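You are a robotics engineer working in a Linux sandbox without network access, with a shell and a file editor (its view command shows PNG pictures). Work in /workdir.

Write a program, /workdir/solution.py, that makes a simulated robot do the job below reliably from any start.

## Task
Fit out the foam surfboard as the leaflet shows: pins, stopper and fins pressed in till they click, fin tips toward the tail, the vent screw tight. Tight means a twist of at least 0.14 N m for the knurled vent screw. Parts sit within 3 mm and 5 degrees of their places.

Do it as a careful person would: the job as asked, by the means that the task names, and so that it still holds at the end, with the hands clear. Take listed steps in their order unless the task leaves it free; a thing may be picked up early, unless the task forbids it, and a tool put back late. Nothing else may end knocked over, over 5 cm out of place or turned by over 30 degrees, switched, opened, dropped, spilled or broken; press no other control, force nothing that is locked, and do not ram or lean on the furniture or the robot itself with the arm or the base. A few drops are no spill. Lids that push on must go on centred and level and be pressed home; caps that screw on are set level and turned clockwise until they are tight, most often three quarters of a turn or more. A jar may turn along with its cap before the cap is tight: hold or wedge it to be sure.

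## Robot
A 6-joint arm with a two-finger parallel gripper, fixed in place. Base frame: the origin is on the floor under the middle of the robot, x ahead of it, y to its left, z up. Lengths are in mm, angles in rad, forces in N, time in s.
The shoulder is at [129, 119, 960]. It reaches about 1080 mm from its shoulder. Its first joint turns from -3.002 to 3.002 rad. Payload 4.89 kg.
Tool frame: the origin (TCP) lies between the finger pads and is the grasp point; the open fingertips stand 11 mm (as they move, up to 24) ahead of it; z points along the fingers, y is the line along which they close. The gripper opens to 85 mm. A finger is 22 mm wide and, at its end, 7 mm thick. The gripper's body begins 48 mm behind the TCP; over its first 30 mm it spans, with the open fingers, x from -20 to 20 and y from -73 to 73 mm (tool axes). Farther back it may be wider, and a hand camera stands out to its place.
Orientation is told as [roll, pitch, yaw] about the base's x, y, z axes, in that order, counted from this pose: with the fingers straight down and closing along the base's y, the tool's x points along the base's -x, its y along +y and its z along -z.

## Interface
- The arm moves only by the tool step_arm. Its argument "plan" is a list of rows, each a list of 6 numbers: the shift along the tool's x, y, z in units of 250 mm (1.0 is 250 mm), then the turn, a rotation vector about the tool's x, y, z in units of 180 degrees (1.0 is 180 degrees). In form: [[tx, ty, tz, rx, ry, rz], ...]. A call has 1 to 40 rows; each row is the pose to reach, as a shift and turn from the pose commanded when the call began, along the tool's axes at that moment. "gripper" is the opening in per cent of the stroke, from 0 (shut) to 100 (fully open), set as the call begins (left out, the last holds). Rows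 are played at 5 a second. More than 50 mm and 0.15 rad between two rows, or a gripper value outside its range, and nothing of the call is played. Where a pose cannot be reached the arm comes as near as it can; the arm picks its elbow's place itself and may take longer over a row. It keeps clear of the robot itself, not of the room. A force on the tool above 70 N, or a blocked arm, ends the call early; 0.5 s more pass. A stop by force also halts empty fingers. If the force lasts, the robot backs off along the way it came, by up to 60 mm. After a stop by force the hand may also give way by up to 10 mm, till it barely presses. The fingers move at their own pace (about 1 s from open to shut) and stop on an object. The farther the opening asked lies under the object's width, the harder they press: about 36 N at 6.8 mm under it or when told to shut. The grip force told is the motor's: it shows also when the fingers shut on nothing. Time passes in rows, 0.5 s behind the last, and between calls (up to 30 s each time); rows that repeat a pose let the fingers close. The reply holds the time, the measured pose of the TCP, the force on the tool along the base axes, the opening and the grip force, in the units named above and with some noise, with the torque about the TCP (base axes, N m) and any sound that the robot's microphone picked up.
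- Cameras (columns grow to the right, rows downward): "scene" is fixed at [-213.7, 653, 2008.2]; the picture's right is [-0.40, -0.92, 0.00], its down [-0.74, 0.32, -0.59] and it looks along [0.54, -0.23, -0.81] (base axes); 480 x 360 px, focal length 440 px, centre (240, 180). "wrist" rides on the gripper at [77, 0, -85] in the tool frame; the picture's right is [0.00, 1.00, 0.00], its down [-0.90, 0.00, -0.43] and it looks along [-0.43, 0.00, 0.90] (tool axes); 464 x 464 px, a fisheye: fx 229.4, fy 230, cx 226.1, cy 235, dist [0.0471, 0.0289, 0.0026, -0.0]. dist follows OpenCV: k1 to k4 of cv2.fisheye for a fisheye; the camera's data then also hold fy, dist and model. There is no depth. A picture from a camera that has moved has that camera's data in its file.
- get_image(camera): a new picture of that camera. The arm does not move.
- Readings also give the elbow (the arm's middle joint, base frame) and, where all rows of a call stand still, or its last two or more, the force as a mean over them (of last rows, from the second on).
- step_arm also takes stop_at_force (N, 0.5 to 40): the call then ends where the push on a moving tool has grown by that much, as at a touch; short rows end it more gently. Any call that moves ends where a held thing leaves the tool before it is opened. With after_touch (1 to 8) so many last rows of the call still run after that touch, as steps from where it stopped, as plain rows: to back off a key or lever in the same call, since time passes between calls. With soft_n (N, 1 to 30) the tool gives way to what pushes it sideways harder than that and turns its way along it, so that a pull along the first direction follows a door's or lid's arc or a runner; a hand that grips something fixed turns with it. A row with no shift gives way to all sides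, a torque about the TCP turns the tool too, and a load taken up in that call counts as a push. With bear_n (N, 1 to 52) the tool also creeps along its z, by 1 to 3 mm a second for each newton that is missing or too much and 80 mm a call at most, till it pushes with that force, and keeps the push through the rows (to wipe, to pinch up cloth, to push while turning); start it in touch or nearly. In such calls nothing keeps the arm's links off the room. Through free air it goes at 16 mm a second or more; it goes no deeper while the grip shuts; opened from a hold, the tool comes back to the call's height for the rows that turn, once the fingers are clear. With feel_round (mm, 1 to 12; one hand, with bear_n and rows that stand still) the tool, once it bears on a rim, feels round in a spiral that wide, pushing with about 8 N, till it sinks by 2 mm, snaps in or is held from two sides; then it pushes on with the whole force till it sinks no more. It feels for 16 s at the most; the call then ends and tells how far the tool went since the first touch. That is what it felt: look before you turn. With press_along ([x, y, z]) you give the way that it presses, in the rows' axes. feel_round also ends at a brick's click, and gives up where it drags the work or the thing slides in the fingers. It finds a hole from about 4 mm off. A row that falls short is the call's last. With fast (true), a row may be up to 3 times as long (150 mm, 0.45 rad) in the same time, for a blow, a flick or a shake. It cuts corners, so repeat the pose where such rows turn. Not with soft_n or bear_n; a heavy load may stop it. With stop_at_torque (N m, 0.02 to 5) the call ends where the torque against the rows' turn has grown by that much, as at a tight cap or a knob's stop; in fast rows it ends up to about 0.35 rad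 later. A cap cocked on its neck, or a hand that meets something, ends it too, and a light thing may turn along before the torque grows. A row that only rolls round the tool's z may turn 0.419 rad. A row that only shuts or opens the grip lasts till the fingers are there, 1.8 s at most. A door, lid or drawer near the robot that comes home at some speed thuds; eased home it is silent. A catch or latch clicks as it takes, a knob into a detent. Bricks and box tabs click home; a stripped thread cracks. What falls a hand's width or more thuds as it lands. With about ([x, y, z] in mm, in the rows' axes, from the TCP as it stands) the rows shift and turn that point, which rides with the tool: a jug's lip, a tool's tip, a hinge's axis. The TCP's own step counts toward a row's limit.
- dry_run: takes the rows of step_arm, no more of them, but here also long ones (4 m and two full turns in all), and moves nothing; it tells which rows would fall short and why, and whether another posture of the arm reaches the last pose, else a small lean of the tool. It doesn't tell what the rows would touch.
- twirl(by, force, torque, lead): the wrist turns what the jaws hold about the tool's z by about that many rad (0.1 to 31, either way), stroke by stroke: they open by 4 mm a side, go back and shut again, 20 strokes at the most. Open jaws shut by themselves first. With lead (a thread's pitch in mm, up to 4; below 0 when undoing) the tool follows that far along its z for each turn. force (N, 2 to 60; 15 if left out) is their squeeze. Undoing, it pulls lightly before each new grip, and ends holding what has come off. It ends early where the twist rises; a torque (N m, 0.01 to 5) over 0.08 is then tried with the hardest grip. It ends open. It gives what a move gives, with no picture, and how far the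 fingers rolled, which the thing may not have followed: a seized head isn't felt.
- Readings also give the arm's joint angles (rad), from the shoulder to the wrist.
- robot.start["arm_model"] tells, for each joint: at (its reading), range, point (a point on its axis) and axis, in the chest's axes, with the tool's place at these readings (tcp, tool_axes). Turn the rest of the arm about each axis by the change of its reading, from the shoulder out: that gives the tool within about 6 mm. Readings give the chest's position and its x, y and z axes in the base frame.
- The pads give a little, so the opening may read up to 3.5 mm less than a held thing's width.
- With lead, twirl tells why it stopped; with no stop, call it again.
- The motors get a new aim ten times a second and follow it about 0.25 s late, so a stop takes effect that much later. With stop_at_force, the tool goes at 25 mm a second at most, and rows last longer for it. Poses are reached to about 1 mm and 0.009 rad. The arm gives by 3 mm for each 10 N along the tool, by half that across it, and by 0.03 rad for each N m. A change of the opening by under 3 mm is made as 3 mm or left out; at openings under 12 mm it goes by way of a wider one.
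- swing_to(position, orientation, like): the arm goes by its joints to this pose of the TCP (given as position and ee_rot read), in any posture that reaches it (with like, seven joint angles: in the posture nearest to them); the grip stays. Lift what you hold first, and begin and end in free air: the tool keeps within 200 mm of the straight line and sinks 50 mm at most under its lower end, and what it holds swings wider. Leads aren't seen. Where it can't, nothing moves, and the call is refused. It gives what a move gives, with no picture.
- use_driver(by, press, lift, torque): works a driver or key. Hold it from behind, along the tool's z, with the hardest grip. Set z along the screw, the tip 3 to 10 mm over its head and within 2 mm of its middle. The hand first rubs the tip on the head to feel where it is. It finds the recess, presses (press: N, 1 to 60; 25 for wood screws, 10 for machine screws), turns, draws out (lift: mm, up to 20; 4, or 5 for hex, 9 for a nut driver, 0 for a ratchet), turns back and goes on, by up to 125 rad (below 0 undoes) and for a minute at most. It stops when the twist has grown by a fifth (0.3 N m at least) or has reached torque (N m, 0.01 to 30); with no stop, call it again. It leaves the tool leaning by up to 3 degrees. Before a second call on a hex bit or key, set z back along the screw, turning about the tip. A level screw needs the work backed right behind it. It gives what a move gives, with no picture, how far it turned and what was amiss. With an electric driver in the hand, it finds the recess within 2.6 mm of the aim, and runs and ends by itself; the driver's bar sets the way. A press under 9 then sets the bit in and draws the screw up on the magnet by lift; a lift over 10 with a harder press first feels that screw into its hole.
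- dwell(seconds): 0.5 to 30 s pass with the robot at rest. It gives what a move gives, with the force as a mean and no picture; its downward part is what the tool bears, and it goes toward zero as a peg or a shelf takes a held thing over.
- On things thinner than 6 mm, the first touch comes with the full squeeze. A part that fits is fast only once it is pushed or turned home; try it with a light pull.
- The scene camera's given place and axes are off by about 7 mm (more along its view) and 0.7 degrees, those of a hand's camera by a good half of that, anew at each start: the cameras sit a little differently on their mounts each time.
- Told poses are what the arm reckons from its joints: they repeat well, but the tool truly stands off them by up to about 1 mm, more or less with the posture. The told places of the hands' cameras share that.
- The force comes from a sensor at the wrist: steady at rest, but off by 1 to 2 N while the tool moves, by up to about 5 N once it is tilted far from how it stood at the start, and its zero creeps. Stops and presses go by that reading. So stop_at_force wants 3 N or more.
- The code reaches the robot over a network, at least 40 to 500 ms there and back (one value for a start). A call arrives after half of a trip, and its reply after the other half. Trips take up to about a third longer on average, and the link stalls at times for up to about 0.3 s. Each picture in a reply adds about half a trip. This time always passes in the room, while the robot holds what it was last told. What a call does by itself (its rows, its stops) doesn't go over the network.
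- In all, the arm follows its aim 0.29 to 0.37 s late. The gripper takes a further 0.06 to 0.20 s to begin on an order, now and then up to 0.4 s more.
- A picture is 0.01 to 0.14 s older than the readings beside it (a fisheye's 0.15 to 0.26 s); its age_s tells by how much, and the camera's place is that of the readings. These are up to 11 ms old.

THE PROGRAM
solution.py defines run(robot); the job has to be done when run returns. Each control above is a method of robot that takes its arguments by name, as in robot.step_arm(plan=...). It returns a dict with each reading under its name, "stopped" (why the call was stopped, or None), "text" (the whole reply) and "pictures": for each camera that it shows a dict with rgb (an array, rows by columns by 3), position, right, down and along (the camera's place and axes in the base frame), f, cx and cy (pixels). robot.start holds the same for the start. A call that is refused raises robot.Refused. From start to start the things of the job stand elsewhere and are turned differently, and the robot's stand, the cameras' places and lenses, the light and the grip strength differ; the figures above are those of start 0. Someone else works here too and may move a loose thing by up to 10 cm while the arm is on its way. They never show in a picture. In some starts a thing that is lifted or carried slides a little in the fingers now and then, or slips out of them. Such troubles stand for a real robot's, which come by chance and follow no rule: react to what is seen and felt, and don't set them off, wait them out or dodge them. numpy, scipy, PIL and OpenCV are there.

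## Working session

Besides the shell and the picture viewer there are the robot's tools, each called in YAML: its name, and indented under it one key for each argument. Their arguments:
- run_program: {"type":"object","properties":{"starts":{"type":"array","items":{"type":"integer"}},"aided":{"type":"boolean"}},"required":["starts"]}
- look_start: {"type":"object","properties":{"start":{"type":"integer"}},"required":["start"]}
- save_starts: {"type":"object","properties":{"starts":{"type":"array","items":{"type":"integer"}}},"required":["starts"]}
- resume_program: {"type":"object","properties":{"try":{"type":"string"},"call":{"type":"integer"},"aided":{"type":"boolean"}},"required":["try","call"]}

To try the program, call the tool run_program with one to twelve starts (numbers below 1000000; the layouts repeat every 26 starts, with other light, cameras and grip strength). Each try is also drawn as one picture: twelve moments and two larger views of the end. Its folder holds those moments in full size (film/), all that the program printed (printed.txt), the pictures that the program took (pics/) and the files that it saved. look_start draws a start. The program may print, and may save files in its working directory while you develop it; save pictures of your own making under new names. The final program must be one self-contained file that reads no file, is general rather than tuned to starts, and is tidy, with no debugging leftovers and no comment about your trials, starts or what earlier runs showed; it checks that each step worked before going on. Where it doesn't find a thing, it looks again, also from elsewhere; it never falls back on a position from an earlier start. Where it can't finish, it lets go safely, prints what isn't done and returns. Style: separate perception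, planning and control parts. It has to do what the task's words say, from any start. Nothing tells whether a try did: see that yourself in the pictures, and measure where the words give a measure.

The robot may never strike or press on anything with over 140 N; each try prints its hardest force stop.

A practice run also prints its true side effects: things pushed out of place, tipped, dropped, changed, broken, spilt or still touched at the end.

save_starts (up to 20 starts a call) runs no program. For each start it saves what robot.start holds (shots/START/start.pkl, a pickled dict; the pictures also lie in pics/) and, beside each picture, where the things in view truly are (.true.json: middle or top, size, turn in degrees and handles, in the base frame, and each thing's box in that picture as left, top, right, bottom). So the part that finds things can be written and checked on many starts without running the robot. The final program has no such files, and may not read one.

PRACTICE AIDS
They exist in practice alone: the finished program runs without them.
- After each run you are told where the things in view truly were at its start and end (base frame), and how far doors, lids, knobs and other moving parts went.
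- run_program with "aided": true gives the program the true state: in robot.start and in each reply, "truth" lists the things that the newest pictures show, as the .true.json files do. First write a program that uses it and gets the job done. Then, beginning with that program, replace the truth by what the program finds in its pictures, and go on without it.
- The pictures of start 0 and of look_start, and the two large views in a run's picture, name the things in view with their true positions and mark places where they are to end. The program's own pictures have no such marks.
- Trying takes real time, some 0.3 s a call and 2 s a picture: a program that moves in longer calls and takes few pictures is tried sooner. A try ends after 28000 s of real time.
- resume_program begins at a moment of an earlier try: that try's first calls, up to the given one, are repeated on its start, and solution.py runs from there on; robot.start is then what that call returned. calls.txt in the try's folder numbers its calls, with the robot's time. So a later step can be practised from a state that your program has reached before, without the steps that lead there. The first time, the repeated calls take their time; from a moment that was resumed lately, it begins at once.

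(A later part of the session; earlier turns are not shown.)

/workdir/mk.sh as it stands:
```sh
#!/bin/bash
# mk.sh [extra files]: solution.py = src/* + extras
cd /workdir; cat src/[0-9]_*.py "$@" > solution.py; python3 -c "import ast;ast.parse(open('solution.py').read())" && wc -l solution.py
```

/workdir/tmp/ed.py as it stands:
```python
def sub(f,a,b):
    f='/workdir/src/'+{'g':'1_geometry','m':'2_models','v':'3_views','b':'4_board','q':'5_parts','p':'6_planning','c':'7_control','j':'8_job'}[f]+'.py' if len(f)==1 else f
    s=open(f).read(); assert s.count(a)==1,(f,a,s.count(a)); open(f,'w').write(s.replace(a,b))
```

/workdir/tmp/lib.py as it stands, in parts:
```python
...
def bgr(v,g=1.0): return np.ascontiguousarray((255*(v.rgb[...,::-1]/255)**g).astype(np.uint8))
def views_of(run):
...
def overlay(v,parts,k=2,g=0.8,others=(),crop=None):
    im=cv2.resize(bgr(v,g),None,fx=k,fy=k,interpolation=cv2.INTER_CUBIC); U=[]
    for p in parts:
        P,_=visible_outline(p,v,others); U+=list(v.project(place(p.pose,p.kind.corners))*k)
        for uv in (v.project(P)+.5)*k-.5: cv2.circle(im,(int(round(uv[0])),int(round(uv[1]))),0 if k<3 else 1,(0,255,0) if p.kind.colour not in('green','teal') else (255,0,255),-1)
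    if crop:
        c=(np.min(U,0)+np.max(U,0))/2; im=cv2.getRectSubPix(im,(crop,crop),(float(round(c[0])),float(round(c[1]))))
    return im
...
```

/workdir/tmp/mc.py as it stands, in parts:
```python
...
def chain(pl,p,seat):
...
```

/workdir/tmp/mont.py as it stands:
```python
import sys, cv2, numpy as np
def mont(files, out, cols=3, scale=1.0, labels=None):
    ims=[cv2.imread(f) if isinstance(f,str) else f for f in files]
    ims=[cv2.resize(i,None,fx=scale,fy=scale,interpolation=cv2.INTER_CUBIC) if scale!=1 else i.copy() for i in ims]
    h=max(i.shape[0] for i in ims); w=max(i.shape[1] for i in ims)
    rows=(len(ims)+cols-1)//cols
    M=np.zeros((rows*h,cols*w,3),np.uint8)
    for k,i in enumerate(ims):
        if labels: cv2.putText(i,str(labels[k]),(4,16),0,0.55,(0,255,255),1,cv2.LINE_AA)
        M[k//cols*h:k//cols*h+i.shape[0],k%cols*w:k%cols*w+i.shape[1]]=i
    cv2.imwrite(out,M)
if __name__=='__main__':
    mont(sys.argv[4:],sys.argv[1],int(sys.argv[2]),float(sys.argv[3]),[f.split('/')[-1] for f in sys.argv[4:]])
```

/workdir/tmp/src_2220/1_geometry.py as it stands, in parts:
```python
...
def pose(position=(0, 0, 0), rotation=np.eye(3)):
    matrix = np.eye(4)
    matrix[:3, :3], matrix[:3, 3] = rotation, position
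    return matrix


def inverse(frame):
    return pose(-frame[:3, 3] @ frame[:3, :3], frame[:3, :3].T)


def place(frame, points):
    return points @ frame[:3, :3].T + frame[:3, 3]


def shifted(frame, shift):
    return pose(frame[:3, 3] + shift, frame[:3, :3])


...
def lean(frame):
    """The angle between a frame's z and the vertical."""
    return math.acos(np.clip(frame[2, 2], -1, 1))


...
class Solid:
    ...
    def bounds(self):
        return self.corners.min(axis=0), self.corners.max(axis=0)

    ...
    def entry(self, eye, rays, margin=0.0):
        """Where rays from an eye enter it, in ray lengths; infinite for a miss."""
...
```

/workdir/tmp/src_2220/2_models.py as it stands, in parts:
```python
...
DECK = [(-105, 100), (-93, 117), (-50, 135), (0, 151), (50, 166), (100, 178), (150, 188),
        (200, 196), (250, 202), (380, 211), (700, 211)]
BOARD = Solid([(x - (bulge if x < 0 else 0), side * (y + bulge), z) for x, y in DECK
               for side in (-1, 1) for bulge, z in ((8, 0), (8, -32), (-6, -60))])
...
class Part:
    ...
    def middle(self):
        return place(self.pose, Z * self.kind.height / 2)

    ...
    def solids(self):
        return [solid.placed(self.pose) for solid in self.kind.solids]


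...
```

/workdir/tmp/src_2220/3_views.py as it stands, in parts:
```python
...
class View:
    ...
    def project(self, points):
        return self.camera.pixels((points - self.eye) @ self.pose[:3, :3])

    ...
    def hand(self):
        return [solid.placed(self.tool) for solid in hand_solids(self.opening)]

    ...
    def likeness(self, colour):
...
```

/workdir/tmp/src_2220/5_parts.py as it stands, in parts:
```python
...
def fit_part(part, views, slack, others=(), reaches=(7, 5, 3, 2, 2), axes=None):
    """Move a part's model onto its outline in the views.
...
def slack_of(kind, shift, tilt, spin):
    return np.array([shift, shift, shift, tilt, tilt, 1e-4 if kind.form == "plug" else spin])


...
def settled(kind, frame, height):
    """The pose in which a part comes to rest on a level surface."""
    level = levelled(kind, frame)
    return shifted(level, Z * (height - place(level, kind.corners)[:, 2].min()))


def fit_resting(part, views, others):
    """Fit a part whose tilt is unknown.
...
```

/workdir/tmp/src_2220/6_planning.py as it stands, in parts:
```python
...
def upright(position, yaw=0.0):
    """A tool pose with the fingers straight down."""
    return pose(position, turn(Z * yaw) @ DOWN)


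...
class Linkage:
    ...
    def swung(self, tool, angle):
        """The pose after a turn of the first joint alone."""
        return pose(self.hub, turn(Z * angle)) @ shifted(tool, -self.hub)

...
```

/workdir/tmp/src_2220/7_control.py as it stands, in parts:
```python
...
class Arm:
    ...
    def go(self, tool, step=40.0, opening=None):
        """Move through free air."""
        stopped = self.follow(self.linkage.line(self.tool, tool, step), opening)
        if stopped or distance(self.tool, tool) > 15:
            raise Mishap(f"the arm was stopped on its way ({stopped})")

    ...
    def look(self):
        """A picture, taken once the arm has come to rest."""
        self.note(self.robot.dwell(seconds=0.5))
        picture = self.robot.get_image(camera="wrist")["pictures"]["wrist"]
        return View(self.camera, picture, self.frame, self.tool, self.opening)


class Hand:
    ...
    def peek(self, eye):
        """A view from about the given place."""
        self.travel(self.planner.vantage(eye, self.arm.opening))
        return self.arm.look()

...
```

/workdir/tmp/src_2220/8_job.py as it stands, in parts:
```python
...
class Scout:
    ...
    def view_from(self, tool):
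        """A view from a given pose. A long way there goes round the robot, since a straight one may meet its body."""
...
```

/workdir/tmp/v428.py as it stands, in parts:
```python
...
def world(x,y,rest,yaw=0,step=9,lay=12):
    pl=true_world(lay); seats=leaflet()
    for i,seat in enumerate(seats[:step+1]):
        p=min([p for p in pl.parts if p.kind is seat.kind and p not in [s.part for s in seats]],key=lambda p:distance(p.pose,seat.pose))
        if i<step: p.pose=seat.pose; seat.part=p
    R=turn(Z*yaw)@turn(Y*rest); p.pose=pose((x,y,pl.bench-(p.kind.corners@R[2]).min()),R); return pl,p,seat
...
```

```bash
cd /workdir/tmp; cat ed.py; cat > e1.py <<'E'
from ed import sub
sub('j','''        linkage = self.arm.linkage
        for radius, azimuths in ((520, (linkage.azimuth(self.arm.tool), 0, 0.6, -0.6)),
                                 (640, (-0.9, -0.3, 0.3, 0.9)), (520, (1.3, 0.6, 0, -0.6, -1.3))):
            for azimuth in azimuths:
                yield self.view_from(linkage.swung(upright(linkage.hub + (radius, 0, 170)), azimuth))
''','''        arm, linkage = self.arm, self.arm.linkage
        own = linkage.azimuth(arm.tool)
        first = np.clip(own, -1.3, 1.3)     # farther round, the robot's body is in the way
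        if first != own:
            with suppress(Mishap):
                arm.go(linkage.swung(arm.tool, first - own))
        for radius, azimuths in ((520, (first, 0, 0.6, -0.6)), (640, (-0.9, -0.3, 0.3, 0.9)),
                                 (520, (1.3, 0.6, 0, -0.6, -1.3))):
            for azimuth in azimuths:
                with suppress(Mishap):
                    yield self.view_from(linkage.swung(upright(linkage.hub + (radius, 0, 170)), azimuth))
''')
sub('j','''        """Four views of the stretch of bench or deck round a spot."""
        views = [self.hand.peek(np.array([x + dx, y + dy, 285.0]))
                 for dx, dy in ((0, -80), (0, 80), (-130, 80), (-130, -80))]
''','''        """Four views of the stretch of bench or deck round a spot, or as many of them as the arm gets to."""
        views = []
        for dx, dy in ((0, -80), (0, 80), (-130, 80), (-130, -80)):
            with suppress(Mishap):
                views.append(self.hand.peek(np.array([x + dx, y + dy, 285.0])))
        views = views or [self.arm.look()]
''')
E
python e1.py; cd ..; ./mk.sh; sed -n 450,480p runs/061_start439/log.txt | cut -c1-250; grep -n "^look" runs/061_start439/log.txt | sed -n '/scan\|examine/p' | tail -42 | head -14 | cut -c1-100; cat tmp/h4.py; cat tmp/v428.py
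```

```text
def sub(f,a,b):
    f='/workdir/src/'+{'g':'1_geometry','m':'2_models','v':'3_views','b':'4_board','q':'5_parts','p':'6_planning','c':'7_control','j':'8_job'}[f]+'.py' if len(f)==1 else f
    s=open(f).read(); assert s.count(a)==1,(f,a,s.count(a)); open(f,'w').write(s.replace(a,b))
1981 solution.py
look 84 take < g < advance < fill
 #451 step_arm 5 {'stop_at_force': 6} t 898.2 p [ 104.6 -324.9  -28.9] F [-0.2, 0.4, -0.2] T [-0.05, -0.04, 0.01] w 42.9 
 #452 step_arm 3 {'stop_at_force': 6} t 899.9 p [ 105.3 -325.6  -38.2] F [-0.6, 0.2, -0.5] T [-0.01, -0.08, 0.01] w 42.9 
 #453 step_arm 1 {'gripper': 0.0} t 901.7 p [ 105.3 -325.6  -37.8] F [-0.8, 0.2, -0.4] T [-0.01, -0.11, 0.0] w 29.7 mean force: [-0.69, 0.15, -0.55]
= take leash stopper [104.9, -325.1, -62.8] h-0.0 lean0.0 true-est None
 #454 step_arm 6 {'stop_at_force': 15} t 903.9 p [ 105.4 -325.5  -17.5] F [-0.3, 0.2, -1.4] T [-0.02, -0.06, -0.02] w 29.7 
 #455 step_arm 3  t 905.6 p [ 104.3 -325.5   54.1] F [-1.1, -0.1, -0.5] T [0.01, -0.16, -0.01] w 29.7 
 #456 step_arm 12  t 907.4 p [  56.8 -235.8   54.3] F [-0.1, -0.1, -0.4] T [0.04, -0.03, -0.01] w 0.0 stopped in row 5: the held thing left the tool; the commanded pose is now the measured one
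 #457 step_arm 1 {'gripper': 37.6} t 909.2 p [  57.  -236.    54.6] F [0.1, -0.6, -0.3] T [0.1, -0.02, 0.0] w 32.1 mean force: [-0.1, -0.41, -0.33]
 #458 step_arm 3 {'stop_at_force': 12} t 910.9 p [  56.4 -235.3   66.5] F [-0.5, 0.1, -0.5] T [-0.01, -0.08, -0.04] w 32.1 
 #459 step_arm 12 {'stop_at_force': 12} t 914.2 p [  57.1 -236.7  111.4] F [-0.3, 0.6, -0.9] T [-0.08, -0.06, -0.03] w 32.1 
> scan 60 -236 ['leash stopper']
 #460 step_arm 3  t 916.0 p [  56.4 -235.7  200.5] F [-0.5, 0.0, 0.1] T [0.02, -0.08, -0.01] w 32.1 
 #461 step_arm 3  t 917.8 p [ 113.7 -303.9  199.6] F [-0.7, -0.1, 0.0] T [0.01, -0.1, -0.01] w 32.1 
look 85 peek < scan < g < search
 #464 step_arm 4  t 921.7 p [ 136.7 -156.2  199.9] F [-0.7, 0.3, 0.0] T [-0.01, -0.1, -0.01] w 32.1 
look 86 peek < scan < g < search
 #467 step_arm 4  t 925.5 p [   6.9 -155.8  199.4] F [0.2, 0.3, 0.4] T [-0.05, 0.05, 0.01] w 32.1 
look 87 peek < scan < g < search
 #470 step_arm 5  t 929.7 p [   7.1 -315.7  200.9] F [-0.8, -0.6, -0.9] T [0.07, -0.13, 0.0] w 32.1 
look 88 peek < scan < g < search
 #473 step_arm 4  t 939.0 p [ 113.  -253.2  200.5] F [-0.2, -0.6, -0.5] T [0.08, -0.05, 0.0] w 32.1 
 #474 step_arm 5  t 941.0 p [ 114.3 -254.5    1.3] F [-0.4, 0.4, 0.7] T [-0.05, -0.08, -0.01] w 32.1 
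look 89 peek < close_views < examine < g
 #477 step_arm 2  t 944.4 p [ 114.1 -254.3   45.1] F [0.0, -0.4, -0.5] T [0.05, 0.0, -0.03] w 32.1 
 #478 step_arm 4  t 946.2 p [ 113.1 -114.1   46.5] F [-0.8, 0.0, -0.3] T [0.01, -0.12, 0.0] w 32.1 
look 90 peek < close_views < examine < g
!! examine Lost('the leash stopper is not where it was')
> scan 60 -310 ['leash stopper']
 #481 step_arm 4  t 950.5 p [ 113.  -113.9  200.3] F [-0.3, 0.1, -0.7] T [-0.01, -0.06, 0.01] w 32.1 
 #482 step_arm 7  t 953.8 p [  82.6 -356.4  199.6] F [-0.7, -0.2, -0.5] T [0.04, -0.11, 0.01] w 32.1 
368:look 70 peek < close_views < examine < g
370:look 71 peek < close_views < examine < g
403:look 76 peek < close_views < examine < g
406:look 77 peek < close_views < examine < g
442:look 82 peek < close_views < examine < g
444:look 83 peek < close_views < examine < g
464:look 85 peek < scan < g < search
466:look 86 peek < scan < g < search
468:look 87 peek < scan < g < search
470:look 88 peek < scan < g < search
473:look 89 peek < close_views < examine < g
476:look 90 peek < close_views < examine < g
481:look 91 peek < scan < g < search
483:look 92 peek < scan < g < search
from lib import *
V=views_of(sys.argv[1]); ix=eval(sys.argv[2])
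mont([bgr(V[i],0.75) for i in ix],'/workdir/tmp/m1.png',min(len(ix),3),1.0,ix)
from mc import *
def world(x,y,rest,yaw=0,step=9,lay=12):
    pl=true_world(lay); seats=leaflet()
    for i,seat in enumerate(seats[:step+1]):
        p=min([p for p in pl.parts if p.kind is seat.kind and p not in [s.part for s in seats]],key=lambda p:distance(p.pose,seat.pose))
        if i<step: p.pose=seat.pose; seat.part=p
    R=turn(Z*yaw)@turn(Y*rest); p.pose=pose((x,y,pl.bench-(p.kind.corners@R[2]).min()),R); return pl,p,seat
if __name__=='__main__':
    for x,y in ((107,-167),(107,-175),(107,-185),(107,-195),(50,-155),(50,-165),(0,-140),(0,-150)):
        pl,p,seat=world(x,y,math.pi); t=time.time(); print(x,y,chain(pl,p,seat),round(time.time()-t),flush=True)
    print([f.bounds for f in pl.floors[1:2]])
```

run_program:
  starts: [430]

```text
start 430: the program ran to its end; ended at 1022 s after 573 calls; force stops 0; side effects: none; picture: runs/066_start430/film.png
truly, at the start (base frame, mm): fin box middle [582.0, -474.0, 752.0], turned -147.0 degrees; fin box middle [576.0, -345.0, 752.0], turned -145.0 degrees; fin box middle [658.0, -259.0, 752.0], turned -117.0 degrees; push pin middle [174.0, -733.0, 765.0], turned -135.0 degrees; push pin middle [132.0, -775.0, 765.0], turned -135.0 degrees; push pin middle [209.0, -768.0, 765.0], turned -135.0 degrees; push pin middle [167.0, -810.0, 765.0], turned -135.0 degrees; push pin middle [245.0, -803.0, 765.0], turned -135.0 degrees; push pin middle [202.0, -846.0, 765.0], turned -135.0 degrees; knurled vent screw middle [284.0, -842.0, 769.0], turned -135.0 degrees; leash stopper middle [241.0, -885.0, 768.0], turned -135.0 degrees; centre fin middle [757.0, -404.0, 810.0], turned -135.0 degrees; side fin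 middle [715.0, -446.0, 805.0], turned -135.0 degrees; side fin middle [673.0, -488.0, 805.0], turned -135.0 degrees
truly, at the end (base frame, mm): fin box middle [395.0, -752.0, 826.0], turned -135.0 degrees; fin box middle [397.0, -581.0, 826.0], turned -135.0 degrees; fin box middle [568.0, -579.0, 826.0], turned -135.0 degrees; push pin middle [352.0, -535.0, 835.0], turned -136.0 degrees; push pin middle [441.0, -797.0, 835.0], turned -135.0 degrees; push pin middle [523.0, -534.0, 835.0], turned -135.0 degrees; push pin middle [350.0, -706.0, 835.0], turned -135.0 degrees; push pin middle [442.0, -626.0, 835.0], turned -135.0 degrees; push pin middle [613.0, -624.0, 835.0], turned -136.0 degrees; knurled vent screw middle [506.0, -690.0, 831.0], turned -130.0 degrees; leash stopper middle [312.0, -609.0, 830.0], turned -135.0 degrees; centre fin middle [390.0, -573.0, 886.0], turned -134.0 degrees; side fin middle [561.0, -572.0, 881.0], turned -135.0 degrees; side fin middle [388.0, -745.0, 881.0], turned -135.0 degrees
The board is fitted out.
```

```bash
cd /workdir/tmp; cat > a439.py <<'E'
from lib import *
np.set_printoptions(precision=2,suppress=True,linewidth=160)
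V=views_of('061_start439')
print(place(inverse(V[89].meta['frame']),np.array([770,321,752.])))
ims=[]
for i in (85,86,87,88,89,90):
    v=V[i]; c=v.project(place(inverse(v.meta['frame']),np.array([770,321,752.])))
    im=cv2.resize(bgr(v,0.6),None,fx=4,fy=4,interpolation=cv2.INTER_CUBIC)
    ims.append(cv2.getRectSubPix(im,(400,400),(float(c[0]*4),float(c[1]*4))))
mont(ims,'/workdir/tmp/m1.png',3,1.0,[85,86,87,88,89,90])
E
timeout 100 python a439.py; cat mc.py
```

```text
[  79.44 -187.46  -78.18]
from lib import *
def scene(rng,layout,step):
    pl=true_world(layout); seats=leaflet()
    for i,seat in enumerate(seats[:step+1]):
        c=[p for p in pl.parts if p.kind is seat.kind and p not in [s.part for s in seats]]
        p=min(c,key=lambda p:distance(p.pose,seat.pose))
        if i<step: p.pose=seat.pose; seat.part=p
    k=p.kind; a=p.position.copy(); b=seat.pose[:3,3]
    for _ in range(200):
        sh=min(1,rng.uniform(0.05,1.25)); xy=(a+(b-a)*sh)[:2]+rng.normal(0,35 if k.form=='plug' else 25,2)
        if k.form=='plug': rest=k.rests[rng.choice([2,2,3])]; yaw=rng.uniform(-np.pi,np.pi)
        elif k.form=='fin': rest=k.rests[rng.choice([1,2])]; yaw=rng.normal(0,0.5)
        else: rest=k.rests[rng.choice([0,1,2])]; yaw=rng.normal(0,0.4)+np.pi*rng.integers(2)
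        R=turn(Z*yaw)@turn(rest); mid=np.r_[xy,0]+R@Z*k.height/2
        top=0 if BOARD.gap(np.r_[mid[:2],-1])<0 else pl.bench
        for f in pl.floors[1:]:
            lo,hi=f.bounds
            if top and (mid[:2]>lo[:2]).all() and (mid[:2]<hi[:2]).all(): top=hi[2]
        p.pose=pose((*xy,top-(k.corners@R[2]).min()),R)
        if xy[0]>-125 and pl.part_room(k,[p.pose],[(s,0) for s,_ in pl.obstacles(skip=p)])[0]>-0.3: return pl,p,seat
def settle(k,goal):
    if k.form=="fin": return shifted(goal,-Z*0.5)
    T=levelled(k,goal) if k.form!='box' else goal@pose(rotation=swing(turn(X*np.sign(goal[2,1])*(0 if lean(goal)<.6 else 1.22 if lean(goal)<2 else np.pi))[2],goal[2,:3]))
    T[2,3]-=place(T,k.corners)[:,2].min(); return T
def chain(pl,p,seat):
    out=[]
    for _ in range(5):
        m=pl.next_move(p,seat)
        if m is None: return False,out+['NONE']
        out.append('%s(%d>%d)'%(m.manner,np.degrees(np.arccos(min(1,-m.grasp.tool[2,2]))),np.degrees(np.arccos(min(1,-(m.goal@m.grasp.hold)[2,2])))))
        if m.manner=='fit': return True,out
        p.pose=settle(p.kind,m.goal) if m.manner=='lay' else shifted(m.goal,Z*(p.kind.depth-12)) if m.manner=='stick' else m.goal
    return False,out
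if __name__=='__main__':
    steps=eval(sys.argv[1]); seeds=eval(sys.argv[2]); good=0
    for seed in seeds:
        rng=np.random.default_rng(seed); lay=int(rng.integers(26)); step=int(rng.choice(steps))
        pl,p,seat=scene(rng,lay,step); d='%d L%d %s %s lean%d ax%d'%(seed,lay,seat.name,p.position.round().astype(int).tolist(),np.degrees(lean(p.pose)),np.degrees(math.atan2(p.pose[1,2],p.pose[0,2])))
        t=time.time(); ok,out=chain(pl,p,seat); good+=ok
        if not ok or len(sys.argv)>3: print(d,ok,' '.join(out),'%.0fs'%(time.time()-t),flush=True)
    print('good',good,'of',len(seeds))
```

View /workdir/tmp/m1.png

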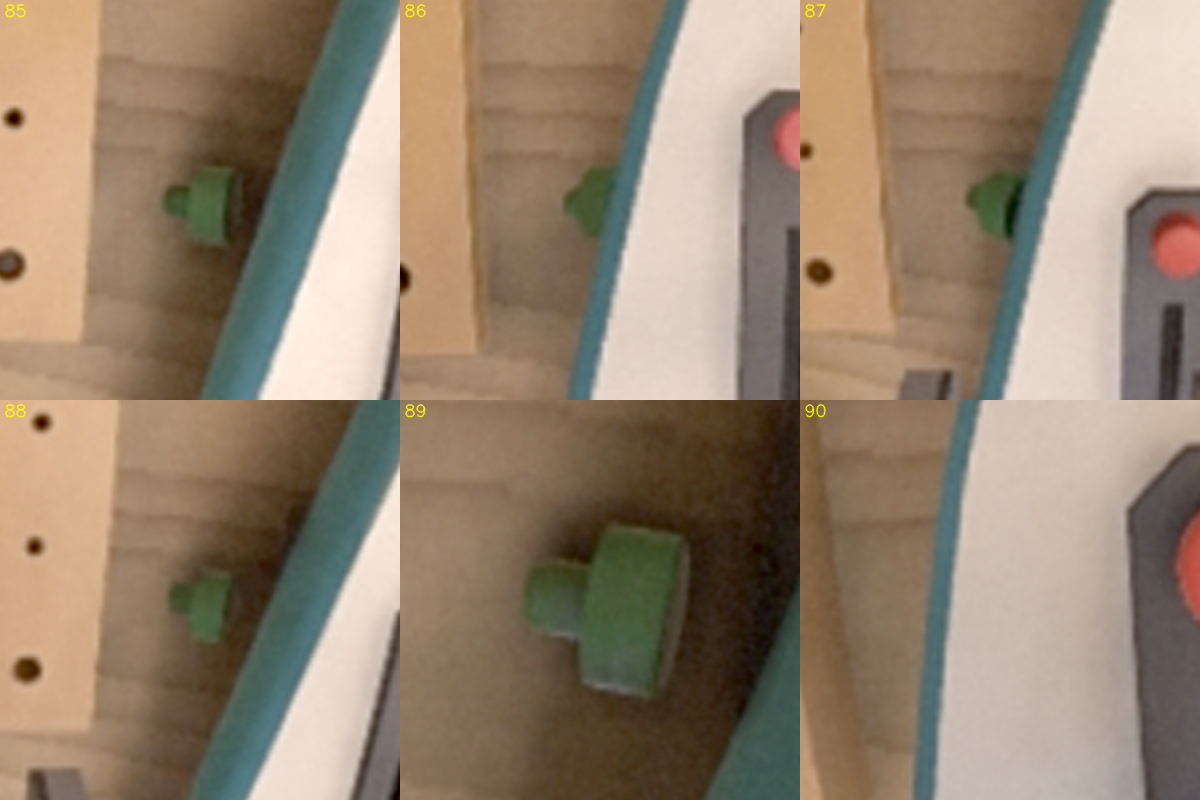

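```bash
cd /workdir/tmp; nproc; cat > e2.py <<'E'
from ed import sub
sub('j','''        """Two views of a part, one from each side."""
        aside = 95 if part.kind.form == "fin" else 70
        eyes = [part.middle + (-45, side * aside, 165) for side in (-1, 1)]
''','''        """Two views of a part, one from each side, and a third if the board stands in the way of one."""
        aside = 95 if part.kind.form == "fin" else 70
        eyes = [part.middle + (-45, side * aside, 165) for side in (-1, 1)]
        clear = [eye for eye in eyes if BOARD.entry(eye, part.middle - eye) > 1]
        if len(clear) < 2:
            outward = math.copysign(1, part.middle[1])
            eyes = clear + [part.middle + (x, outward * y, 150) for x, y in ((30, 90), (-70, 140))]
''')
E
python e2.py
cat > b439.py <<'E'
from v428 import *
np.set_printoptions(precision=2,suppress=True,linewidth=160)
V=views_of('061_start439')
pl,p,seat=world(79,-187,math.pi/2,math.pi/2,step=10,lay=439%26)
oth=pl.solids(skip=p)
for ix in ([85,86,87,88],[89,90],[89,85],[89,88]):
    f=fit_resting(p,[V[i] for i in ix],oth); print(ix,f.quality,f.doubt,f.pose[:3,3],f.pose[:3,2])
p.pose=f.pose; t=time.time(); print(chain(pl,p,seat),time.time()-t)
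E
timeout 200 python b439.py
cat > g1.py <<'E'
from v428 import *
from multiprocessing import Pool
def edge(x): return -(np.interp(x,*np.array(DECK).T)+8)
def one(a):
    step,x,under,rest,yaw=a
    pl,p,seat=world(x,edge(x)+under,rest,yaw,step=step)
    t=time.time(); ok,out=chain(pl,p,seat); return a,ok,out,round(time.time()-t)
A=[(step,x,u,math.pi/2,yaw) for step in (7,10) for x in (0,100) for u in (-8,4,16) for yaw in (0,math.pi/2,-math.pi/2)]
with Pool(4) as P:
    for a,ok,out,t in P.imap(one,A): print(a[:3],round(a[4],1),ok,out,t,flush=True)
E
OMP_NUM_THREADS=1 OPENBLAS_NUM_THREADS=1 timeout 300 python g1.py
```

```text
2
[85, 86, 87, 88] 0.7110853750708204 0.5329803062271657 [  81.32 -189.26  -84.21] [0.03 0.81 0.59]
[89, 90] 0.6509678667130341 0.5876518830336721 [  81.54 -184.79  -86.98] [0.02 0.81 0.59]
[89, 85] 0.6912544247644079 0.49479780991998423 [  81.23 -186.49  -83.04] [0.01 0.81 0.59]
[89, 88] 0.6414162114370574 0.4873414001306618 [  81.7  -186.03  -84.18] [0.01 0.81 0.59]
(False, ['NONE']) 0.16389179229736328
(7, 0, -8) 0 True ['drag(19>19)', 'lay(9>5)', 'stick(48>41)', 'fit(0>0)'] 40
(7, 0, -8) 1.6 True ['drag(48>48)', 'lay(0>0)', 'stick(38>51)', 'fit(0>0)'] 46
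(7, 0, -8) -1.6 True ['drag(9>9)', 'stick(38>51)', 'fit(0>0)'] 27
(7, 0, 4) 0 True ['drag(48>48)', 'lay(9>5)', 'stick(48>41)', 'fit(0>0)'] 47
(7, 0, 4) 1.6 False ['NONE'] 46
(7, 0, 4) -1.6 True ['drag(38>38)', 'stick(38>51)', 'fit(0>0)'] 45
(7, 0, 16) 0 True ['drag(48>48)', 'lay(9>5)', 'stick(48>41)', 'fit(0>0)'] 61
(7, 0, 16) 1.6 False ['NONE'] 50
(7, 0, 16) -1.6 False ['NONE'] 46
(7, 100, -8) 0 True ['drag(19>19)', 'lay(9>5)', 'stick(48>41)', 'fit(0>0)'] 35
(7, 100, -8) 1.6 True ['drag(38>38)', 'lay(0>0)', 'stick(38>51)', 'fit(0>0)'] 41
(7, 100, -8) -1.6 True ['drag(19>19)', 'stick(38>51)', 'fit(0>0)'] 23
(7, 100, 4) 0 True ['drag(38>38)', 'lay(9>5)', 'stick(48>41)', 'fit(0>0)'] 46
(7, 100, 4) 1.6 False ['NONE'] 44
(7, 100, 4) -1.6 True ['drag(38>38)', 'stick(38>51)', 'fit(0>0)'] 42
(7, 100, 16) 0 False ['NONE'] 58
(7, 100, 16) 1.6 False ['NONE'] 45
(7, 100, 16) -1.6 False ['NONE'] 47
(10, 0, -8) 0 True ['drag(29>29)', 'lay(9>5)', 'stick(48>41)', 'fit(0>0)'] 40
(10, 0, -8) 1.6 True ['drag(38>38)', 'lay(0>0)', 'stick(38>51)', 'fit(0>0)'] 50
(10, 0, -8) -1.6 True ['drag(19>19)', 'stick(38>51)', 'fit(0>0)'] 22
(10, 0, 4) 0 False ['NONE'] 39
(10, 0, 4) 1.6 False ['NONE'] 51
(10, 0, 4) -1.6 True ['drag(38>38)', 'stick(38>51)', 'fit(0>0)'] 44
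```

```bash
cd /workdir/tmp; cat > e3.py <<'E'
from ed import sub
sub('q','''def fit_resting(part, views, others):
    """Fit a part whose tilt is unknown.

    A tilt that it can rest at is preferred, most of all where shadows blur the outline: down on the bench,
    and round a black box.
    """
''','''def fit_resting(part, views, others, floors):
    """Fit a part whose tilt is unknown.

    A tilt that it can rest at is preferred, most of all where shadows blur the outline: down on the bench,
    and round a black box. A plug that seems to be sunk into the bench is fitted again, lying on it.
    """
''')
sub('q','''    allowance = 0.25 if''','''    if kind.form == "plug" and floors and -15 < Part(kind, level.pose).bottom - floors[0].bounds[1][2] < -3:
        lying = Part(kind, settled(kind, level.pose, floors[0].bounds[1][2]))
        level = fit_part(lying, views, (6, 6, 0.05, 1e-3, 1e-3, 0.1), others, (5, 3, 2, 2), pose(lying.position))
    allowance = 0.25 if''')
sub('q','fit_resting(Part(kind, guess), self.views, self.solids)','fit_resting(Part(kind, guess), self.views, self.solids, self.floors)')
sub('j','fit_resting(part, views, others)','fit_resting(part, views, others, self.planner.floors)')
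E
python e3.py; sed -i 's/\[V\[i\] for i in ix\],oth)/[V[i] for i in ix],oth,pl.floors)/' b439.py; OMP_NUM_THREADS=1 timeout 200 python b439.py; cat ../dev/res.py ../dev/res2.py; cat cfg.py; grep -n "^= take\|^> fill" ../runs/061_start439/log.txt | cut -c1-90
```

```text
[85, 86, 87, 88] 0.7939952075779355 0.29570201834513654 [  80.28 -188.44  -77.88] [0.03 0.81 0.59]
[89, 90] 0.7758416826008646 0.15873486918572147 [  80.02 -187.67  -77.88] [-0.01  0.81  0.59]
[89, 85] 0.7614375357579206 0.1561518446301498 [  80.13 -187.77  -77.88] [-0.01  0.81  0.59]
[89, 88] 0.760313615102574 0.15762704147133233 [  80.08 -187.74  -77.88] [-0.01  0.81  0.59]
(True, ['drag(38>38)', 'stick(0>53)', 'fit(0>0)']) 5.13917875289917

# resume before the centre fin (development only); cfg: RUN, GX
class Start:
    def __init__(s,r):
        s.r=r; s.Refused=r.Refused
        s.start=dict(pickle.load(open('/workdir/shots/0/start.pkl','rb')))
        s.start.update({k:v for k,v in r.dwell(seconds=0.5).items() if k!='pictures'})
        s.start['pictures']=r.get_image(camera='wrist')['pictures']
    def __getattr__(s,n): return getattr(s.r,n)
def work(self):
    m=pickle.load(open('/workdir/runs/%s/views.pkl'%RUN,'rb'))[40]; A=self.hand.arm; P=self.planner
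    A.change_frame(m['frame']); A.camera.mount=m['mount']; A.camera.white=m['white']
    P.parts+=[Part(PIN,pose((u,w,-62))) for u in (-50,0,50) for w in (-265,-325)]+[Part(VENT,pose((105,-265,-62))),Part(STOPPER,pose((105,-325,-62)))]
    P.parts+=[Part(SIDE_FIN,pose((140,w,-67))) for w in (260,320)]+[Part(CENTRE_FIN,pose((140,380,-67)))]+[Part(BOX,pose((0,300+50*i,-74))) for i in range(3)]
    P.learn_bench()
    for s in self.seats[:13]:
        s.part=next(p for p in P.parts if p.kind is s.kind and p.position[2]<-20); s.part.pose=s.pose
    if GX is not None:
        for k in (SIDE_FIN,CENTRE_FIN): object.__setattr__(k,'grips',(replace(k.grips[0],point=(GX,0,48)),)+k.grips[1:])
    self.fill(self.seats[13])
Fitter.work=work
_sf=Hand.stand_fin
def stand_fin(self,seat):
    self.arm.look(); print('held true-prior',true_of(Part(self.load.kind,self.held_pose))); _sf(self,seat)
if PEEK: Hand.stand_fin=stand_fin
_run2=run
def run(robot): _run2(Start(robot))

# resume with the world as the log knew it (development only); cfg: RUN, DONE (seats filled), LAST (last seat), LOST
def work(self):
    m=pickle.load(open('/workdir/runs/%s/views.pkl'%RUN,'rb'))[38]; A=self.hand.arm; P=self.planner
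    A.change_frame(m['frame']); A.camera.mount=m['mount']; A.camera.white=WHITE if WHITE is not None else m['white']
    P.parts+=[Part(PIN,pose((u,w,-62))) for u,w in PINS]+[Part(VENT,pose((105,-265,-62))),Part(STOPPER,pose((105,-325,-62)))]
    P.parts+=[Part(SIDE_FIN,pose((140,w,-67))) for w in (260,320)]+[Part(CENTRE_FIN,pose((140,380,-67)))]+[Part(BOX,pose((0,300+50*i,-74))) for i in range(3)]
    P.learn_bench()
    for s in self.seats[:DONE]:
        s.part=next(p for p in P.parts if p.kind is s.kind and p.position[2]<-20); s.part.pose=s.pose
    A.go(shifted(A.tool,Z*100))
    self.scout.forget(next(p for p in P.parts if p.kind is self.seats[DONE].kind and p.position[2]<-20))
    for s in self.seats[DONE:LAST+1]: self.fill(s)
Fitter.work=work
RUN='055_start413'; GX=None; PEEK=False; WHITE=None; DONE=7; LAST=7; PINS=[(-50,-265),(0,-265),(50,-265),(50,-325),(0,-325),(-50,-325)]
48:> fill centre fin box
64:= take fin box [-23.4, 275.2, -74.6] h-2.0 lean0.0 true-est None
85:> fill left fin box
100:= take fin box [-34.8, 410.6, -75.0] h-9.3 lean0.1 true-est None
121:> fill right fin box
136:= take fin box [-33.3, 207.1, -74.7] h4.8 lean0.0 true-est None
157:= take fin box [-34.0, 227.6, -74.7] h3.0 lean0.0 true-est None
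179:> fill centre rear pin
195:= take pin [-50.2, -265.1, -62.5] h-0.0 lean0.0 true-est None
216:> fill centre front pin
232:= take pin [49.8, -265.1, -62.5] h0.0 lean0.0 true-est None
254:> fill left rear pin
270:= take pin [-0.2, -265.3, -62.4] h-0.0 lean0.0 true-est None
292:> fill left front pin
307:= take pin [49.9, -325.1, -62.3] h0.0 lean0.0 true-est None
328:> fill right rear pin
343:= take pin [-0.1, -325.2, -62.5] h0.0 lean0.0 true-est None
365:> fill right front pin
379:= take pin [-50.1, -325.2, -62.5] h0.0 lean0.0 true-est None
400:> fill vent screw
415:= take vent screw [104.9, -265.2, -62.1] h-0.0 lean0.0 true-est None
439:> fill leash stopper
454:= take leash stopper [104.9, -325.1, -62.8] h-0.0 lean0.0 true-est None
```

```bash
cd /workdir; echo "RUN='061_start439'; GX=None; PEEK=False; WHITE=None; DONE=10; LAST=10; PINS=[(-50,-265),(0,-265),(50,-265),(50,-325),(0,-325),(-50,-325)]" > tmp/cfg.py; ./mk.sh dev/log.py dev/t1.py tmp/cfg.py dev/res.py dev/res2.py
```

```text
2110 solution.py
```

resume_program:
  try: "061_start439"
  call: 459

```text
start 439: the program ran to its end; ended at 1409 s after 295 calls; force stops 0; side effects: none; picture: runs/067_start439/film.png
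truly, at the start (base frame, mm): fin box middle [410.0, 520.0, 752.0], turned -40.0 degrees; fin box middle [369.0, 575.0, 752.0], turned -47.0 degrees; fin box middle [265.0, 663.0, 752.0], turned -54.0 degrees; push pin middle [732.0, 174.0, 765.0], turned -45.0 degrees; push pin middle [775.0, 132.0, 765.0], turned -45.0 degrees; push pin middle [768.0, 210.0, 765.0], turned -45.0 degrees; push pin middle [810.0, 167.0, 765.0], turned -45.0 degrees; push pin middle [803.0, 245.0, 765.0], turned -45.0 degrees; push pin middle [846.0, 203.0, 765.0], turned -45.0 degrees; knurled vent screw middle [842.0, 284.0, 769.0], turned -45.0 degrees; leash stopper middle [884.0, 241.0, 768.0], turned -45.0 degrees; centre fin middle [403.0, 757.0, 810.0], turned -45.0 degrees; side fin middle [446.0, 715.0, 805.0], turned -45.0 degrees; side fin middle [488.0, 673.0, 805.0], turned -45.0 degrees
truly, at the end (base frame, mm): fin box middle [752.0, 395.0, 826.0], turned -45.0 degrees; fin box middle [580.0, 397.0, 826.0], turned -45.0 degrees; fin box middle [579.0, 568.0, 826.0], turned -45.0 degrees; push pin middle [535.0, 352.0, 835.0], turned -45.0 degrees; push pin middle [797.0, 441.0, 835.0], turned -45.0 degrees; push pin middle [534.0, 523.0, 835.0], turned -45.0 degrees; push pin middle [706.0, 350.0, 835.0], turned -45.0 degrees; push pin middle [626.0, 442.0, 835.0], turned -45.0 degrees; push pin middle [624.0, 613.0, 835.0], turned -45.0 degrees; knurled vent screw middle [690.0, 507.0, 831.0], turned -44.0 degrees; leash stopper middle [609.0, 312.0, 831.0], turned 3.0 degrees; centre fin middle [403.0, 757.0, 810.0], turned -45.0 degrees; side fin middle [446.0, 715.0, 805.0], turned -45.0 degrees; side fin middle [488.0, 673.0, 805.0], turned -45.0 degrees
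leash stopper: the leash stopper did not click
leash stopper: the leash stopper is not where it was
leash stopper: the leash stopper is not where it was
Stopped: not found: leash stopper
Not done: leash stopper, right fin, left fin, centre fin
```

```bash
cd /workdir; ./mk.sh; d=$(ls -d runs/067*); cat $d/printed.txt; grep -v "^ #\|^look" $d/log.txt | cut -c1-200
```

```text
1988 solution.py
leash stopper: the leash stopper did not click
leash stopper: the leash stopper is not where it was
leash stopper: the leash stopper is not where it was
Stopped: not found: leash stopper
Not done: leash stopper, right fin, left fin, centre fin
> fill leash stopper
> scan 105 -325 ['leash stopper']
= examine q0.74 leash stopper [79.9, -188.0, -77.4] h95.6 lean53.9 true-est None
= examine q0.76 leash stopper [79.8, -188.0, -77.1] h95.6 lean53.9 true-est None
> move drag tilt [39.0, 0.0] yaw-90 -> [39.0, 0.0] yaw-90 at [10.0, -208.0, -77.0] w30  run_in 5s
= take leash stopper [79.8, -187.8, -77.4] h-89.7 lean53.9 true-est None
= examine q0.95 leash stopper [11.1, -207.5, -78.4] h-89.4 lean53.9 true-est None
> move stick tilt [-0.0, -0.0] yaw-89 -> [27.0, 47.0] yaw-30 at [-40.0, -80.0, 0.0] w30  0s
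= take leash stopper [11.2, -207.5, -78.5] h-89.2 lean53.9 true-est None
= check_hold firm q0.53 [0.2, -0.1, -0.1] [0.0, 0.0, -0.0] | loose q0.56 [0.3, -0.0, 0.4] [0.2, 0.8, -0.0] | true-prior None
= touch_down [0.0, 0.0, 0.0] depth 5.0 true None
= examine q0.60 leash stopper [-41.6, -79.5, 0.8] h-31.1 lean4.6 true-est None
> move fit tilt [4.0, 3.0] yaw-1 -> [0.0, 0.0] yaw-0 at [-40.0, -80.0, 0.0] w30  0s
= take leash stopper [-41.5, -79.4, 1.2] h-1.1 lean4.6 true-est None
!! examine Lost('the leash stopper is not where it was')
> scan 60 -80 ['leash stopper']
!! examine Lost('the leash stopper is not where it was')
> scan 60 0 ['leash stopper']
= examine q0.73 leash stopper [-37.8, -80.0, 0.5] h-0.1 lean13.1 true-est None
!! examine Lost('the leash stopper is not where it was')
> scan 60 -80 ['leash stopper']
!! examine Lost('the leash stopper is not where it was')
> scan 60 0 ['leash stopper']
!! examine Lost('the leash stopper is not where it was')
> scan 60 -310 ['leash stopper']
> scan 330 0 ['leash stopper']
> scan 60 310 ['leash stopper']
> scan 60 -540 ['leash stopper']
> scan 330 330 ['leash stopper']
> scan 60 540 ['leash stopper']
!! fill Unfinished('not found: leash stopper')
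```

```bash
cd /workdir; d=runs/067_start439; n=$(grep -n "check_hold" $d/log.txt | head -1 | cut -d: -f1); sed -n "$((n)),$((n+44))p" $d/log.txt | cut -c1-250; echo; grep -A22 "= take leash" runs/061_start438/log.txt | cut -c1-250
```

```text
look 14 check_hold < g < stick < advance
= check_hold firm q0.53 [0.2, -0.1, -0.1] [0.0, 0.0, -0.0] | loose q0.56 [0.3, -0.0, 0.4] [0.2, 0.8, -0.0] | true-prior None
 #75 step_arm 1  t 1046.1 p [-28.8 -86.1  42.1] F [1.3, -0.1, -0.7] T [-0.06, 0.16, -0.06] w 29.7 
 #76 step_arm 2 {'stop_at_force': 4} t 1047.4 p [-29.2 -86.4  34.5] F [0.9, -0.2, -1.0] T [-0.05, 0.16, -0.05] w 29.7 
 #77 step_arm 4 {'stop_at_force': 4} t 1049.3 p [-29.8 -86.5  25.4] F [1.1, 0.1, -0.8] T [-0.08, 0.16, -0.02] w 29.7 stopped in row 4: the force on the tool changed by as much as was asked; 
= touch_down [0.0, 0.0, 0.0] depth 5.0 true None
 #78 step_arm 6 {'bear_n': 8, 'feel_round': 5} t 1067.1 p [-29.8 -86.8  22.8] F [0.7, -1.1, 4.9] T [0.09, 0.24, -0.16] w 29.7 mean force: [1.04, -0.61, 6.73] | the tool went since the first touch: [0.2, -0.2, 0.0]
 #79 step_arm 1  t 1068.3 p [-29.8 -86.7  22.9] F [0.6, -0.7, 0.4] T [0.03, 0.11, -0.13] w 29.7 
 #80 step_arm 1 {'gripper': 50.2} t 1069.9 p [-29.8 -86.5  22.9] F [0.5, -0.6, -0.7] T [-0.02, 0.13, -0.08] w 43.2 mean force: [0.52, -0.69, -0.52]
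 #81 step_arm 3 {'stop_at_force': 12} t 1071.6 p [-29.6 -86.7  35.2] F [1.4, 0.0, -0.4] T [-0.06, 0.14, -0.06] w 43.2 
 #82 step_arm 12 {'stop_at_force': 12} t 1075.0 p [-29.6 -86.7  79.3] F [1.8, -0.1, -0.7] T [-0.07, 0.21, -0.09] w 43.2 
 #83 step_arm 1  t 1076.2 p [-29.8 -86.7  93.8] F [1.6, -0.6, -0.8] T [-0.02, 0.22, -0.12] w 43.2 
 #84 step_arm 12  t 1079.7 p [  -8.9 -150.2   93.8] F [-0.7, 0.1, -0.4] T [-0.01, -0.08, 0.0] w 43.2 
look 15 peek < close_views < examine < g
 #87 step_arm 4  t 1083.5 p [ -8.7 -10.4  94.2] F [-1.1, 0.3, -0.6] T [-0.03, -0.16, -0.01] w 43.2 
look 16 peek < close_views < examine < g
= examine q0.60 leash stopper [-41.6, -79.5, 0.8] h-31.1 lean4.6 true-est None
> move fit tilt [4.0, 3.0] yaw-1 -> [0.0, 0.0] yaw-0 at [-40.0, -80.0, 0.0] w30  0s
 #90 step_arm 2 {'gripper': 50.6} t 1087.1 p [-40.5 -81.6  93.6] F [-0.3, 0.4, -0.3] T [-0.08, -0.04, 0.01] w 43.2 
 #91 step_arm 2  t 1088.5 p [-39.7 -80.   53.3] F [-0.2, 0.8, 0.3] T [-0.11, -0.05, 0.03] w 43.2 
look 17 take < g < advance < fill
 #94 step_arm 5 {'stop_at_force': 6} t 1092.5 p [-40.  -81.6  34.4] F [-0.2, 0.6, 0.2] T [-0.08, -0.06, 0.01] w 43.2 
 #95 step_arm 3 {'stop_at_force': 6} t 1094.3 p [-40.8 -80.9  25.4] F [-0.1, -0.2, -0.2] T [0.03, -0.02, 0.01] w 43.2 
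 #96 step_arm 1 {'gripper': 0.0} t 1095.8 p [-40.7 -80.9  25.7] F [0.1, -0.1, -0.1] T [0.01, 0.0, 0.01] w 29.7 mean force: [-0.05, -0.12, -0.12]
= take leash stopper [-41.5, -79.4, 1.2] h-1.1 lean4.6 true-est None
 #97 step_arm 13 {'bear_n': 24} t 1099.5 p [-40.7 -80.6  24.6] F [-8.5, -2.2, 24.5] T [-0.13, -0.19, -0.02] w 29.7 mean force: [-7.31, -1.8, 21.63]
 #98 step_arm 1  t 1100.7 p [-40.6 -80.8  24.8] F [-3.5, -0.8, 9.3] T [-0.08, -0.11, -0.02] w 29.7 
 #99 step_arm 13 {'bear_n': 32} t 1104.3 p [-40.6 -80.6  24.6] F [-10.8, -2.6, 33.6] T [-0.18, -0.14, -0.07] w 29.7 mean force: [-9.96, -2.26, 30.06]
 #100 step_arm 1  t 1105.5 p [-40.5 -80.7  24.8] F [-4.7, -1.0, 11.8] T [-0.09, -0.2, -0.04] w 29.7 
 #101 step_arm 1  t 1106.7 p [-40.5 -80.9  24.9] F [-1.3, -0.2, 3.0] T [-0.03, -0.1, -0.02] w 29.7 
 #102 step_arm 1  t 1107.9 p [-40.5 -80.9  25.7] F [-2.1, -1.3, 8.9] T [0.1, -0.01, 0.0] w 29.7 
 #103 step_arm 23 {'stop_at_force': 4} t 1109.3 p [-40.4 -81.   25.8] F [-0.7, -0.6, 0.9] T [0.07, -0.09, 0.0] w 29.7 stopped in row 2: the force on the tool changed by as much as was asked; 
 #104 step_arm 1 {'gripper': 50.2} t 1110.9 p [-40.5 -80.9  25.8] F [-0.5, -0.5, -0.5] T [0.06, -0.06, 0.01] w 43.2 mean force: [-0.51, -0.37, -0.13]
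 #105 step_arm 3 {'stop_at_force': 12} t 1112.5 p [-40.3 -80.9  37.3] F [0.1, 0.3, -0.6] T [-0.05, 0.03, 0.0] w 43.2 
 #106 step_arm 12 {'stop_at_force': 12} t 1116.0 p [-40.5 -81.1  82.7] F [0.1, 0.5, -1.0] T [-0.08, 0.01, -0.01] w 43.2 
 #107 step_arm 1  t 1117.2 p [-40.4 -81.   89. ] F [-0.7, 0.2, -0.6] T [-0.03, -0.09, -0.01] w 43.2 
 #108 step_arm 2  t 1118.6 p [  -8.7 -150.1   88.6] F [-0.4, -0.1, -0.1] T [-0.01, -0.06, -0.01] w 43.2 
look 18 peek < close_views < examine < g
 #111 step_arm 4  t 1122.5 p [-9.1 -9.6 88.4] F [-1.0, -0.5, -0.3] T [0.07, -0.14, -0.01] w 43.2 
look 19 peek < close_views < examine < g
!! examine Lost('the leash stopper is not where it was')
 #114 step_arm 1 {'gripper': 66.1} t 1126.1 p [-9.1 -9.9 88.5] F [-0.8, -0.7, -0.2] T [0.08, -0.14, 0.0] w 56.1 mean force: [-0.82, -0.7, -0.25]
 #115 step_arm 3 {'stop_at_force': 12} t 1127.8 p [ -9.   -9.9 100.5] F [-0.4, 0.0, -0.8] T [0.0, -0.09, -0.03] w 56.1 
 #116 step_arm 12 {'stop_at_force': 12} t 1131.3 p [ -9.7  -9.7 145.4] F [0.3, 0.4, -0.2] T [-0.07, 0.02, -0.02] w 56.1 
> scan 60 -80 ['leash stopper']

= take leash stopper [105.5, -324.9, -62.4] h0.0 lean0.0 true-est None
 #425 step_arm 6 {'stop_at_force': 15} t 718.8 p [ 105.6 -325.3  -17.7] F [-0.2, -0.3, -0.7] T [0.04, -0.03, -0.02] w 29.4 
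 #426 step_arm 3  t 720.2 p [ 105.3 -324.9   55.6] F [0.2, 0.2, -0.4] T [-0.04, 0.04, -0.02] w 29.4 
 #427 step_arm 12  t 723.3 p [-28.4 -80.1  54.4] F [0.1, 0.0, -0.4] T [-0.01, 0.03, -0.01] w 29.4 
look 81 check_hold < g < bring < advance
= check_hold firm q0.58 [-0.1, 0.3, -0.5] [0.0, 0.0, 0.0] | loose q0.58 [0.2, 0.3, -0.9] [0.2, -0.1, 0.0] | true-prior None
 #430 step_arm 2  t 725.6 p [-40.4 -80.4  50.7] F [0.7, -0.1, 0.4] T [0.0, 0.1, 0.0] w 29.4 
 #431 step_arm 2 {'stop_at_force': 4} t 726.7 p [-40.9 -80.9  43.4] F [-0.4, -0.6, 0.5] T [0.07, -0.06, 0.02] w 29.4 
 #432 step_arm 4 {'stop_at_force': 4} t 728.2 p [-40.5 -80.4  31.1] F [0.2, -0.2, 0.4] T [0.01, 0.05, -0.01] w 29.4 
= touch_down [0.0, 0.0, 0.0] depth 8.3 true None
 #433 step_arm 13 {'bear_n': 24} t 731.6 p [-40.2 -80.3  24.9] F [-5.2, -2.6, 25.4] T [0.03, 0.22, 0.03] w 29.4 mean force: [-4.24, -1.8, 20.38] | heard: snap
 #434 step_arm 1  t 732.5 p [-40.2 -80.3  24.9] F [-1.8, -1.0, 9.5] T [0.03, 0.07, 0.03] w 29.4 
 #435 step_arm 1 {'gripper': 49.9} t 734.2 p [-40.2 -80.3  24.9] F [0.6, -0.4, -0.6] T [0.03, 0.08, 0.0] w 42.9 mean force: [0.36, -0.2, -0.11]
 #436 step_arm 3 {'stop_at_force': 12} t 735.6 p [-40.2 -80.1  33.1] F [0.1, -0.1, -0.2] T [-0.01, 0.03, -0.01] w 42.9 
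 #437 step_arm 13 {'stop_at_force': 12} t 738.9 p [-39.8 -80.6  81.9] F [0.2, 0.1, -0.7] T [-0.04, 0.04, -0.02] w 42.9 
 #438 step_arm 1  t 739.8 p [-39.7 -80.6  87. ] F [-0.4, 0.0, -0.2] T [-0.02, -0.05, -0.03] w 42.9 
 #439 step_arm 2  t 740.9 p [  -8.7 -150.1   87.1] F [0.4, 0.2, -0.6] T [-0.06, 0.06, -0.01] w 42.9 
look 82 peek < close_views < sits_right < g
 #442 step_arm 4  t 743.7 p [-7.4 -9.3 86.9] F [-0.4, 0.0, 0.1] T [0.0, -0.05, -0.01] w 42.9 
look 83 peek < close_views < sits_right < g
= sits_right q0.84 [-0.1, -0.0, -0.6] [-0.0, -0.1, 0.0] true None
> fill right fin
> move fit tilt [0.0, 0.0] yaw-0 -> [0.0, 0.0] yaw-0 at [120.0, -122.0, 8.0] w7  0s
```

```bash
cd /workdir/tmp; cat > a439.py <<'E'
from v428 import *
np.set_printoptions(precision=2,suppress=True,linewidth=160)
V=views_of('067_start439')
pl,p,seat=world(79,-187,math.pi/2,math.pi/2,step=10,lay=439%26); oth=pl.solids(skip=p)
p.pose=shifted(seat.pose,Z*1)
mont([overlay(V[i],[p],4,0.7,oth,400) for i in (15,16,17,18,19)]+[cv2.resize(255*np.dstack([cv2.getRectSubPix(V[18].likeness('green'),(100,100),tuple(map(float,V[18].project(p.middle))))]*3),(400,400)).astype(np.uint8)],'/workdir/tmp/m1.png',3,1.0,[15,16,17,18,19,'g18'])
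for ix in ([15,16],[18,19]):
  vs=[V[i] for i in ix]
  for z in (0,1,9):
    p.pose=shifted(seat.pose,Z*z)
    f=fit_resting(p,vs,oth,pl.floors); g=fit_part(p,vs,np.array([0.3,0.3,3,1,1,1])*slack_of(p.kind,1,.01,.01),oth); h=fit_part(p,vs,slack_of(p.kind,6,1e-3,.1),oth)
    print(ix,z,'rest %.2f'%f.quality,f.pose[:3,3],np.degrees(lean(f.pose)).round(),'| seat %.2f'%g.quality,g.pose[:3,3],'| level %.2f'%h.quality,h.pose[:3,3])
E
timeout 100 python a439.py; cd ..; grep -h "sits_right" runs/06[01]_*/log.txt | awk '{print $3}' | sort | uniq -c | head -12; for d in runs/06[01]_* runs/055_*; do grep -A40 "= take leash" $d/log.txt | grep "= sits_right" | head -1 | cut -c1-60; done | awk '{printf "%s ",$3}'
```

```text
[15, 16] 0 rest 0.75 [-42.37 -79.4    1.11] 12.0 | seat 0.49 [-40.28 -79.9    0.24] | level 0.49 [-40.47 -79.88   0.36]
[15, 16] 1 rest 0.61 [-42.23 -79.56   1.29] 12.0 | seat 0.49 [-40.28 -79.9    0.25] | level 0.49 [-40.47 -79.87   0.37]
[15, 16] 9 rest 0.61 [-41.47 -79.5    0.71] 4.0 | seat 0.49 [-40.3  -79.89   0.39] | level 0.50 [-40.48 -79.86   0.41]
[18, 19] 0 rest 0.53 [-40.03 -80.31   0.32] 0.0 | seat 0.53 [-40.02 -80.21   0.33] | level 0.53 [-40.02 -80.31   0.31]
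[18, 19] 1 rest 0.53 [-40.03 -80.31   0.32] 0.0 | seat 0.53 [-40.02 -80.21   0.35] | level 0.53 [-40.02 -80.31   0.32]
[18, 19] 9 rest 0.81 [-39.67 -80.13   0.37] 2.0 | seat 0.53 [-40.05 -80.21   0.44] | level 0.53 [-40.03 -80.31   0.35]
    558 peek
      1 q0.69
      1 q0.77
      3 q0.78
      3 q0.79
      5 q0.80
      6 q0.81
      5 q0.82
     15 q0.83
     18 q0.84
     15 q0.85
     18 q0.86
q0.83 q0.82 q0.88 q0.92 q0.79 q0.84 q0.84 q0.80 q0.83 q0.90 q0.88 q0.84 q0.84 q0.88 q0.86 q0.89 q0.84 q0.81 q0.80 q0.77 q0.81 q0.83 q0.87 q0.81 q0.80 q0.84 q0.83 q0.91 
```

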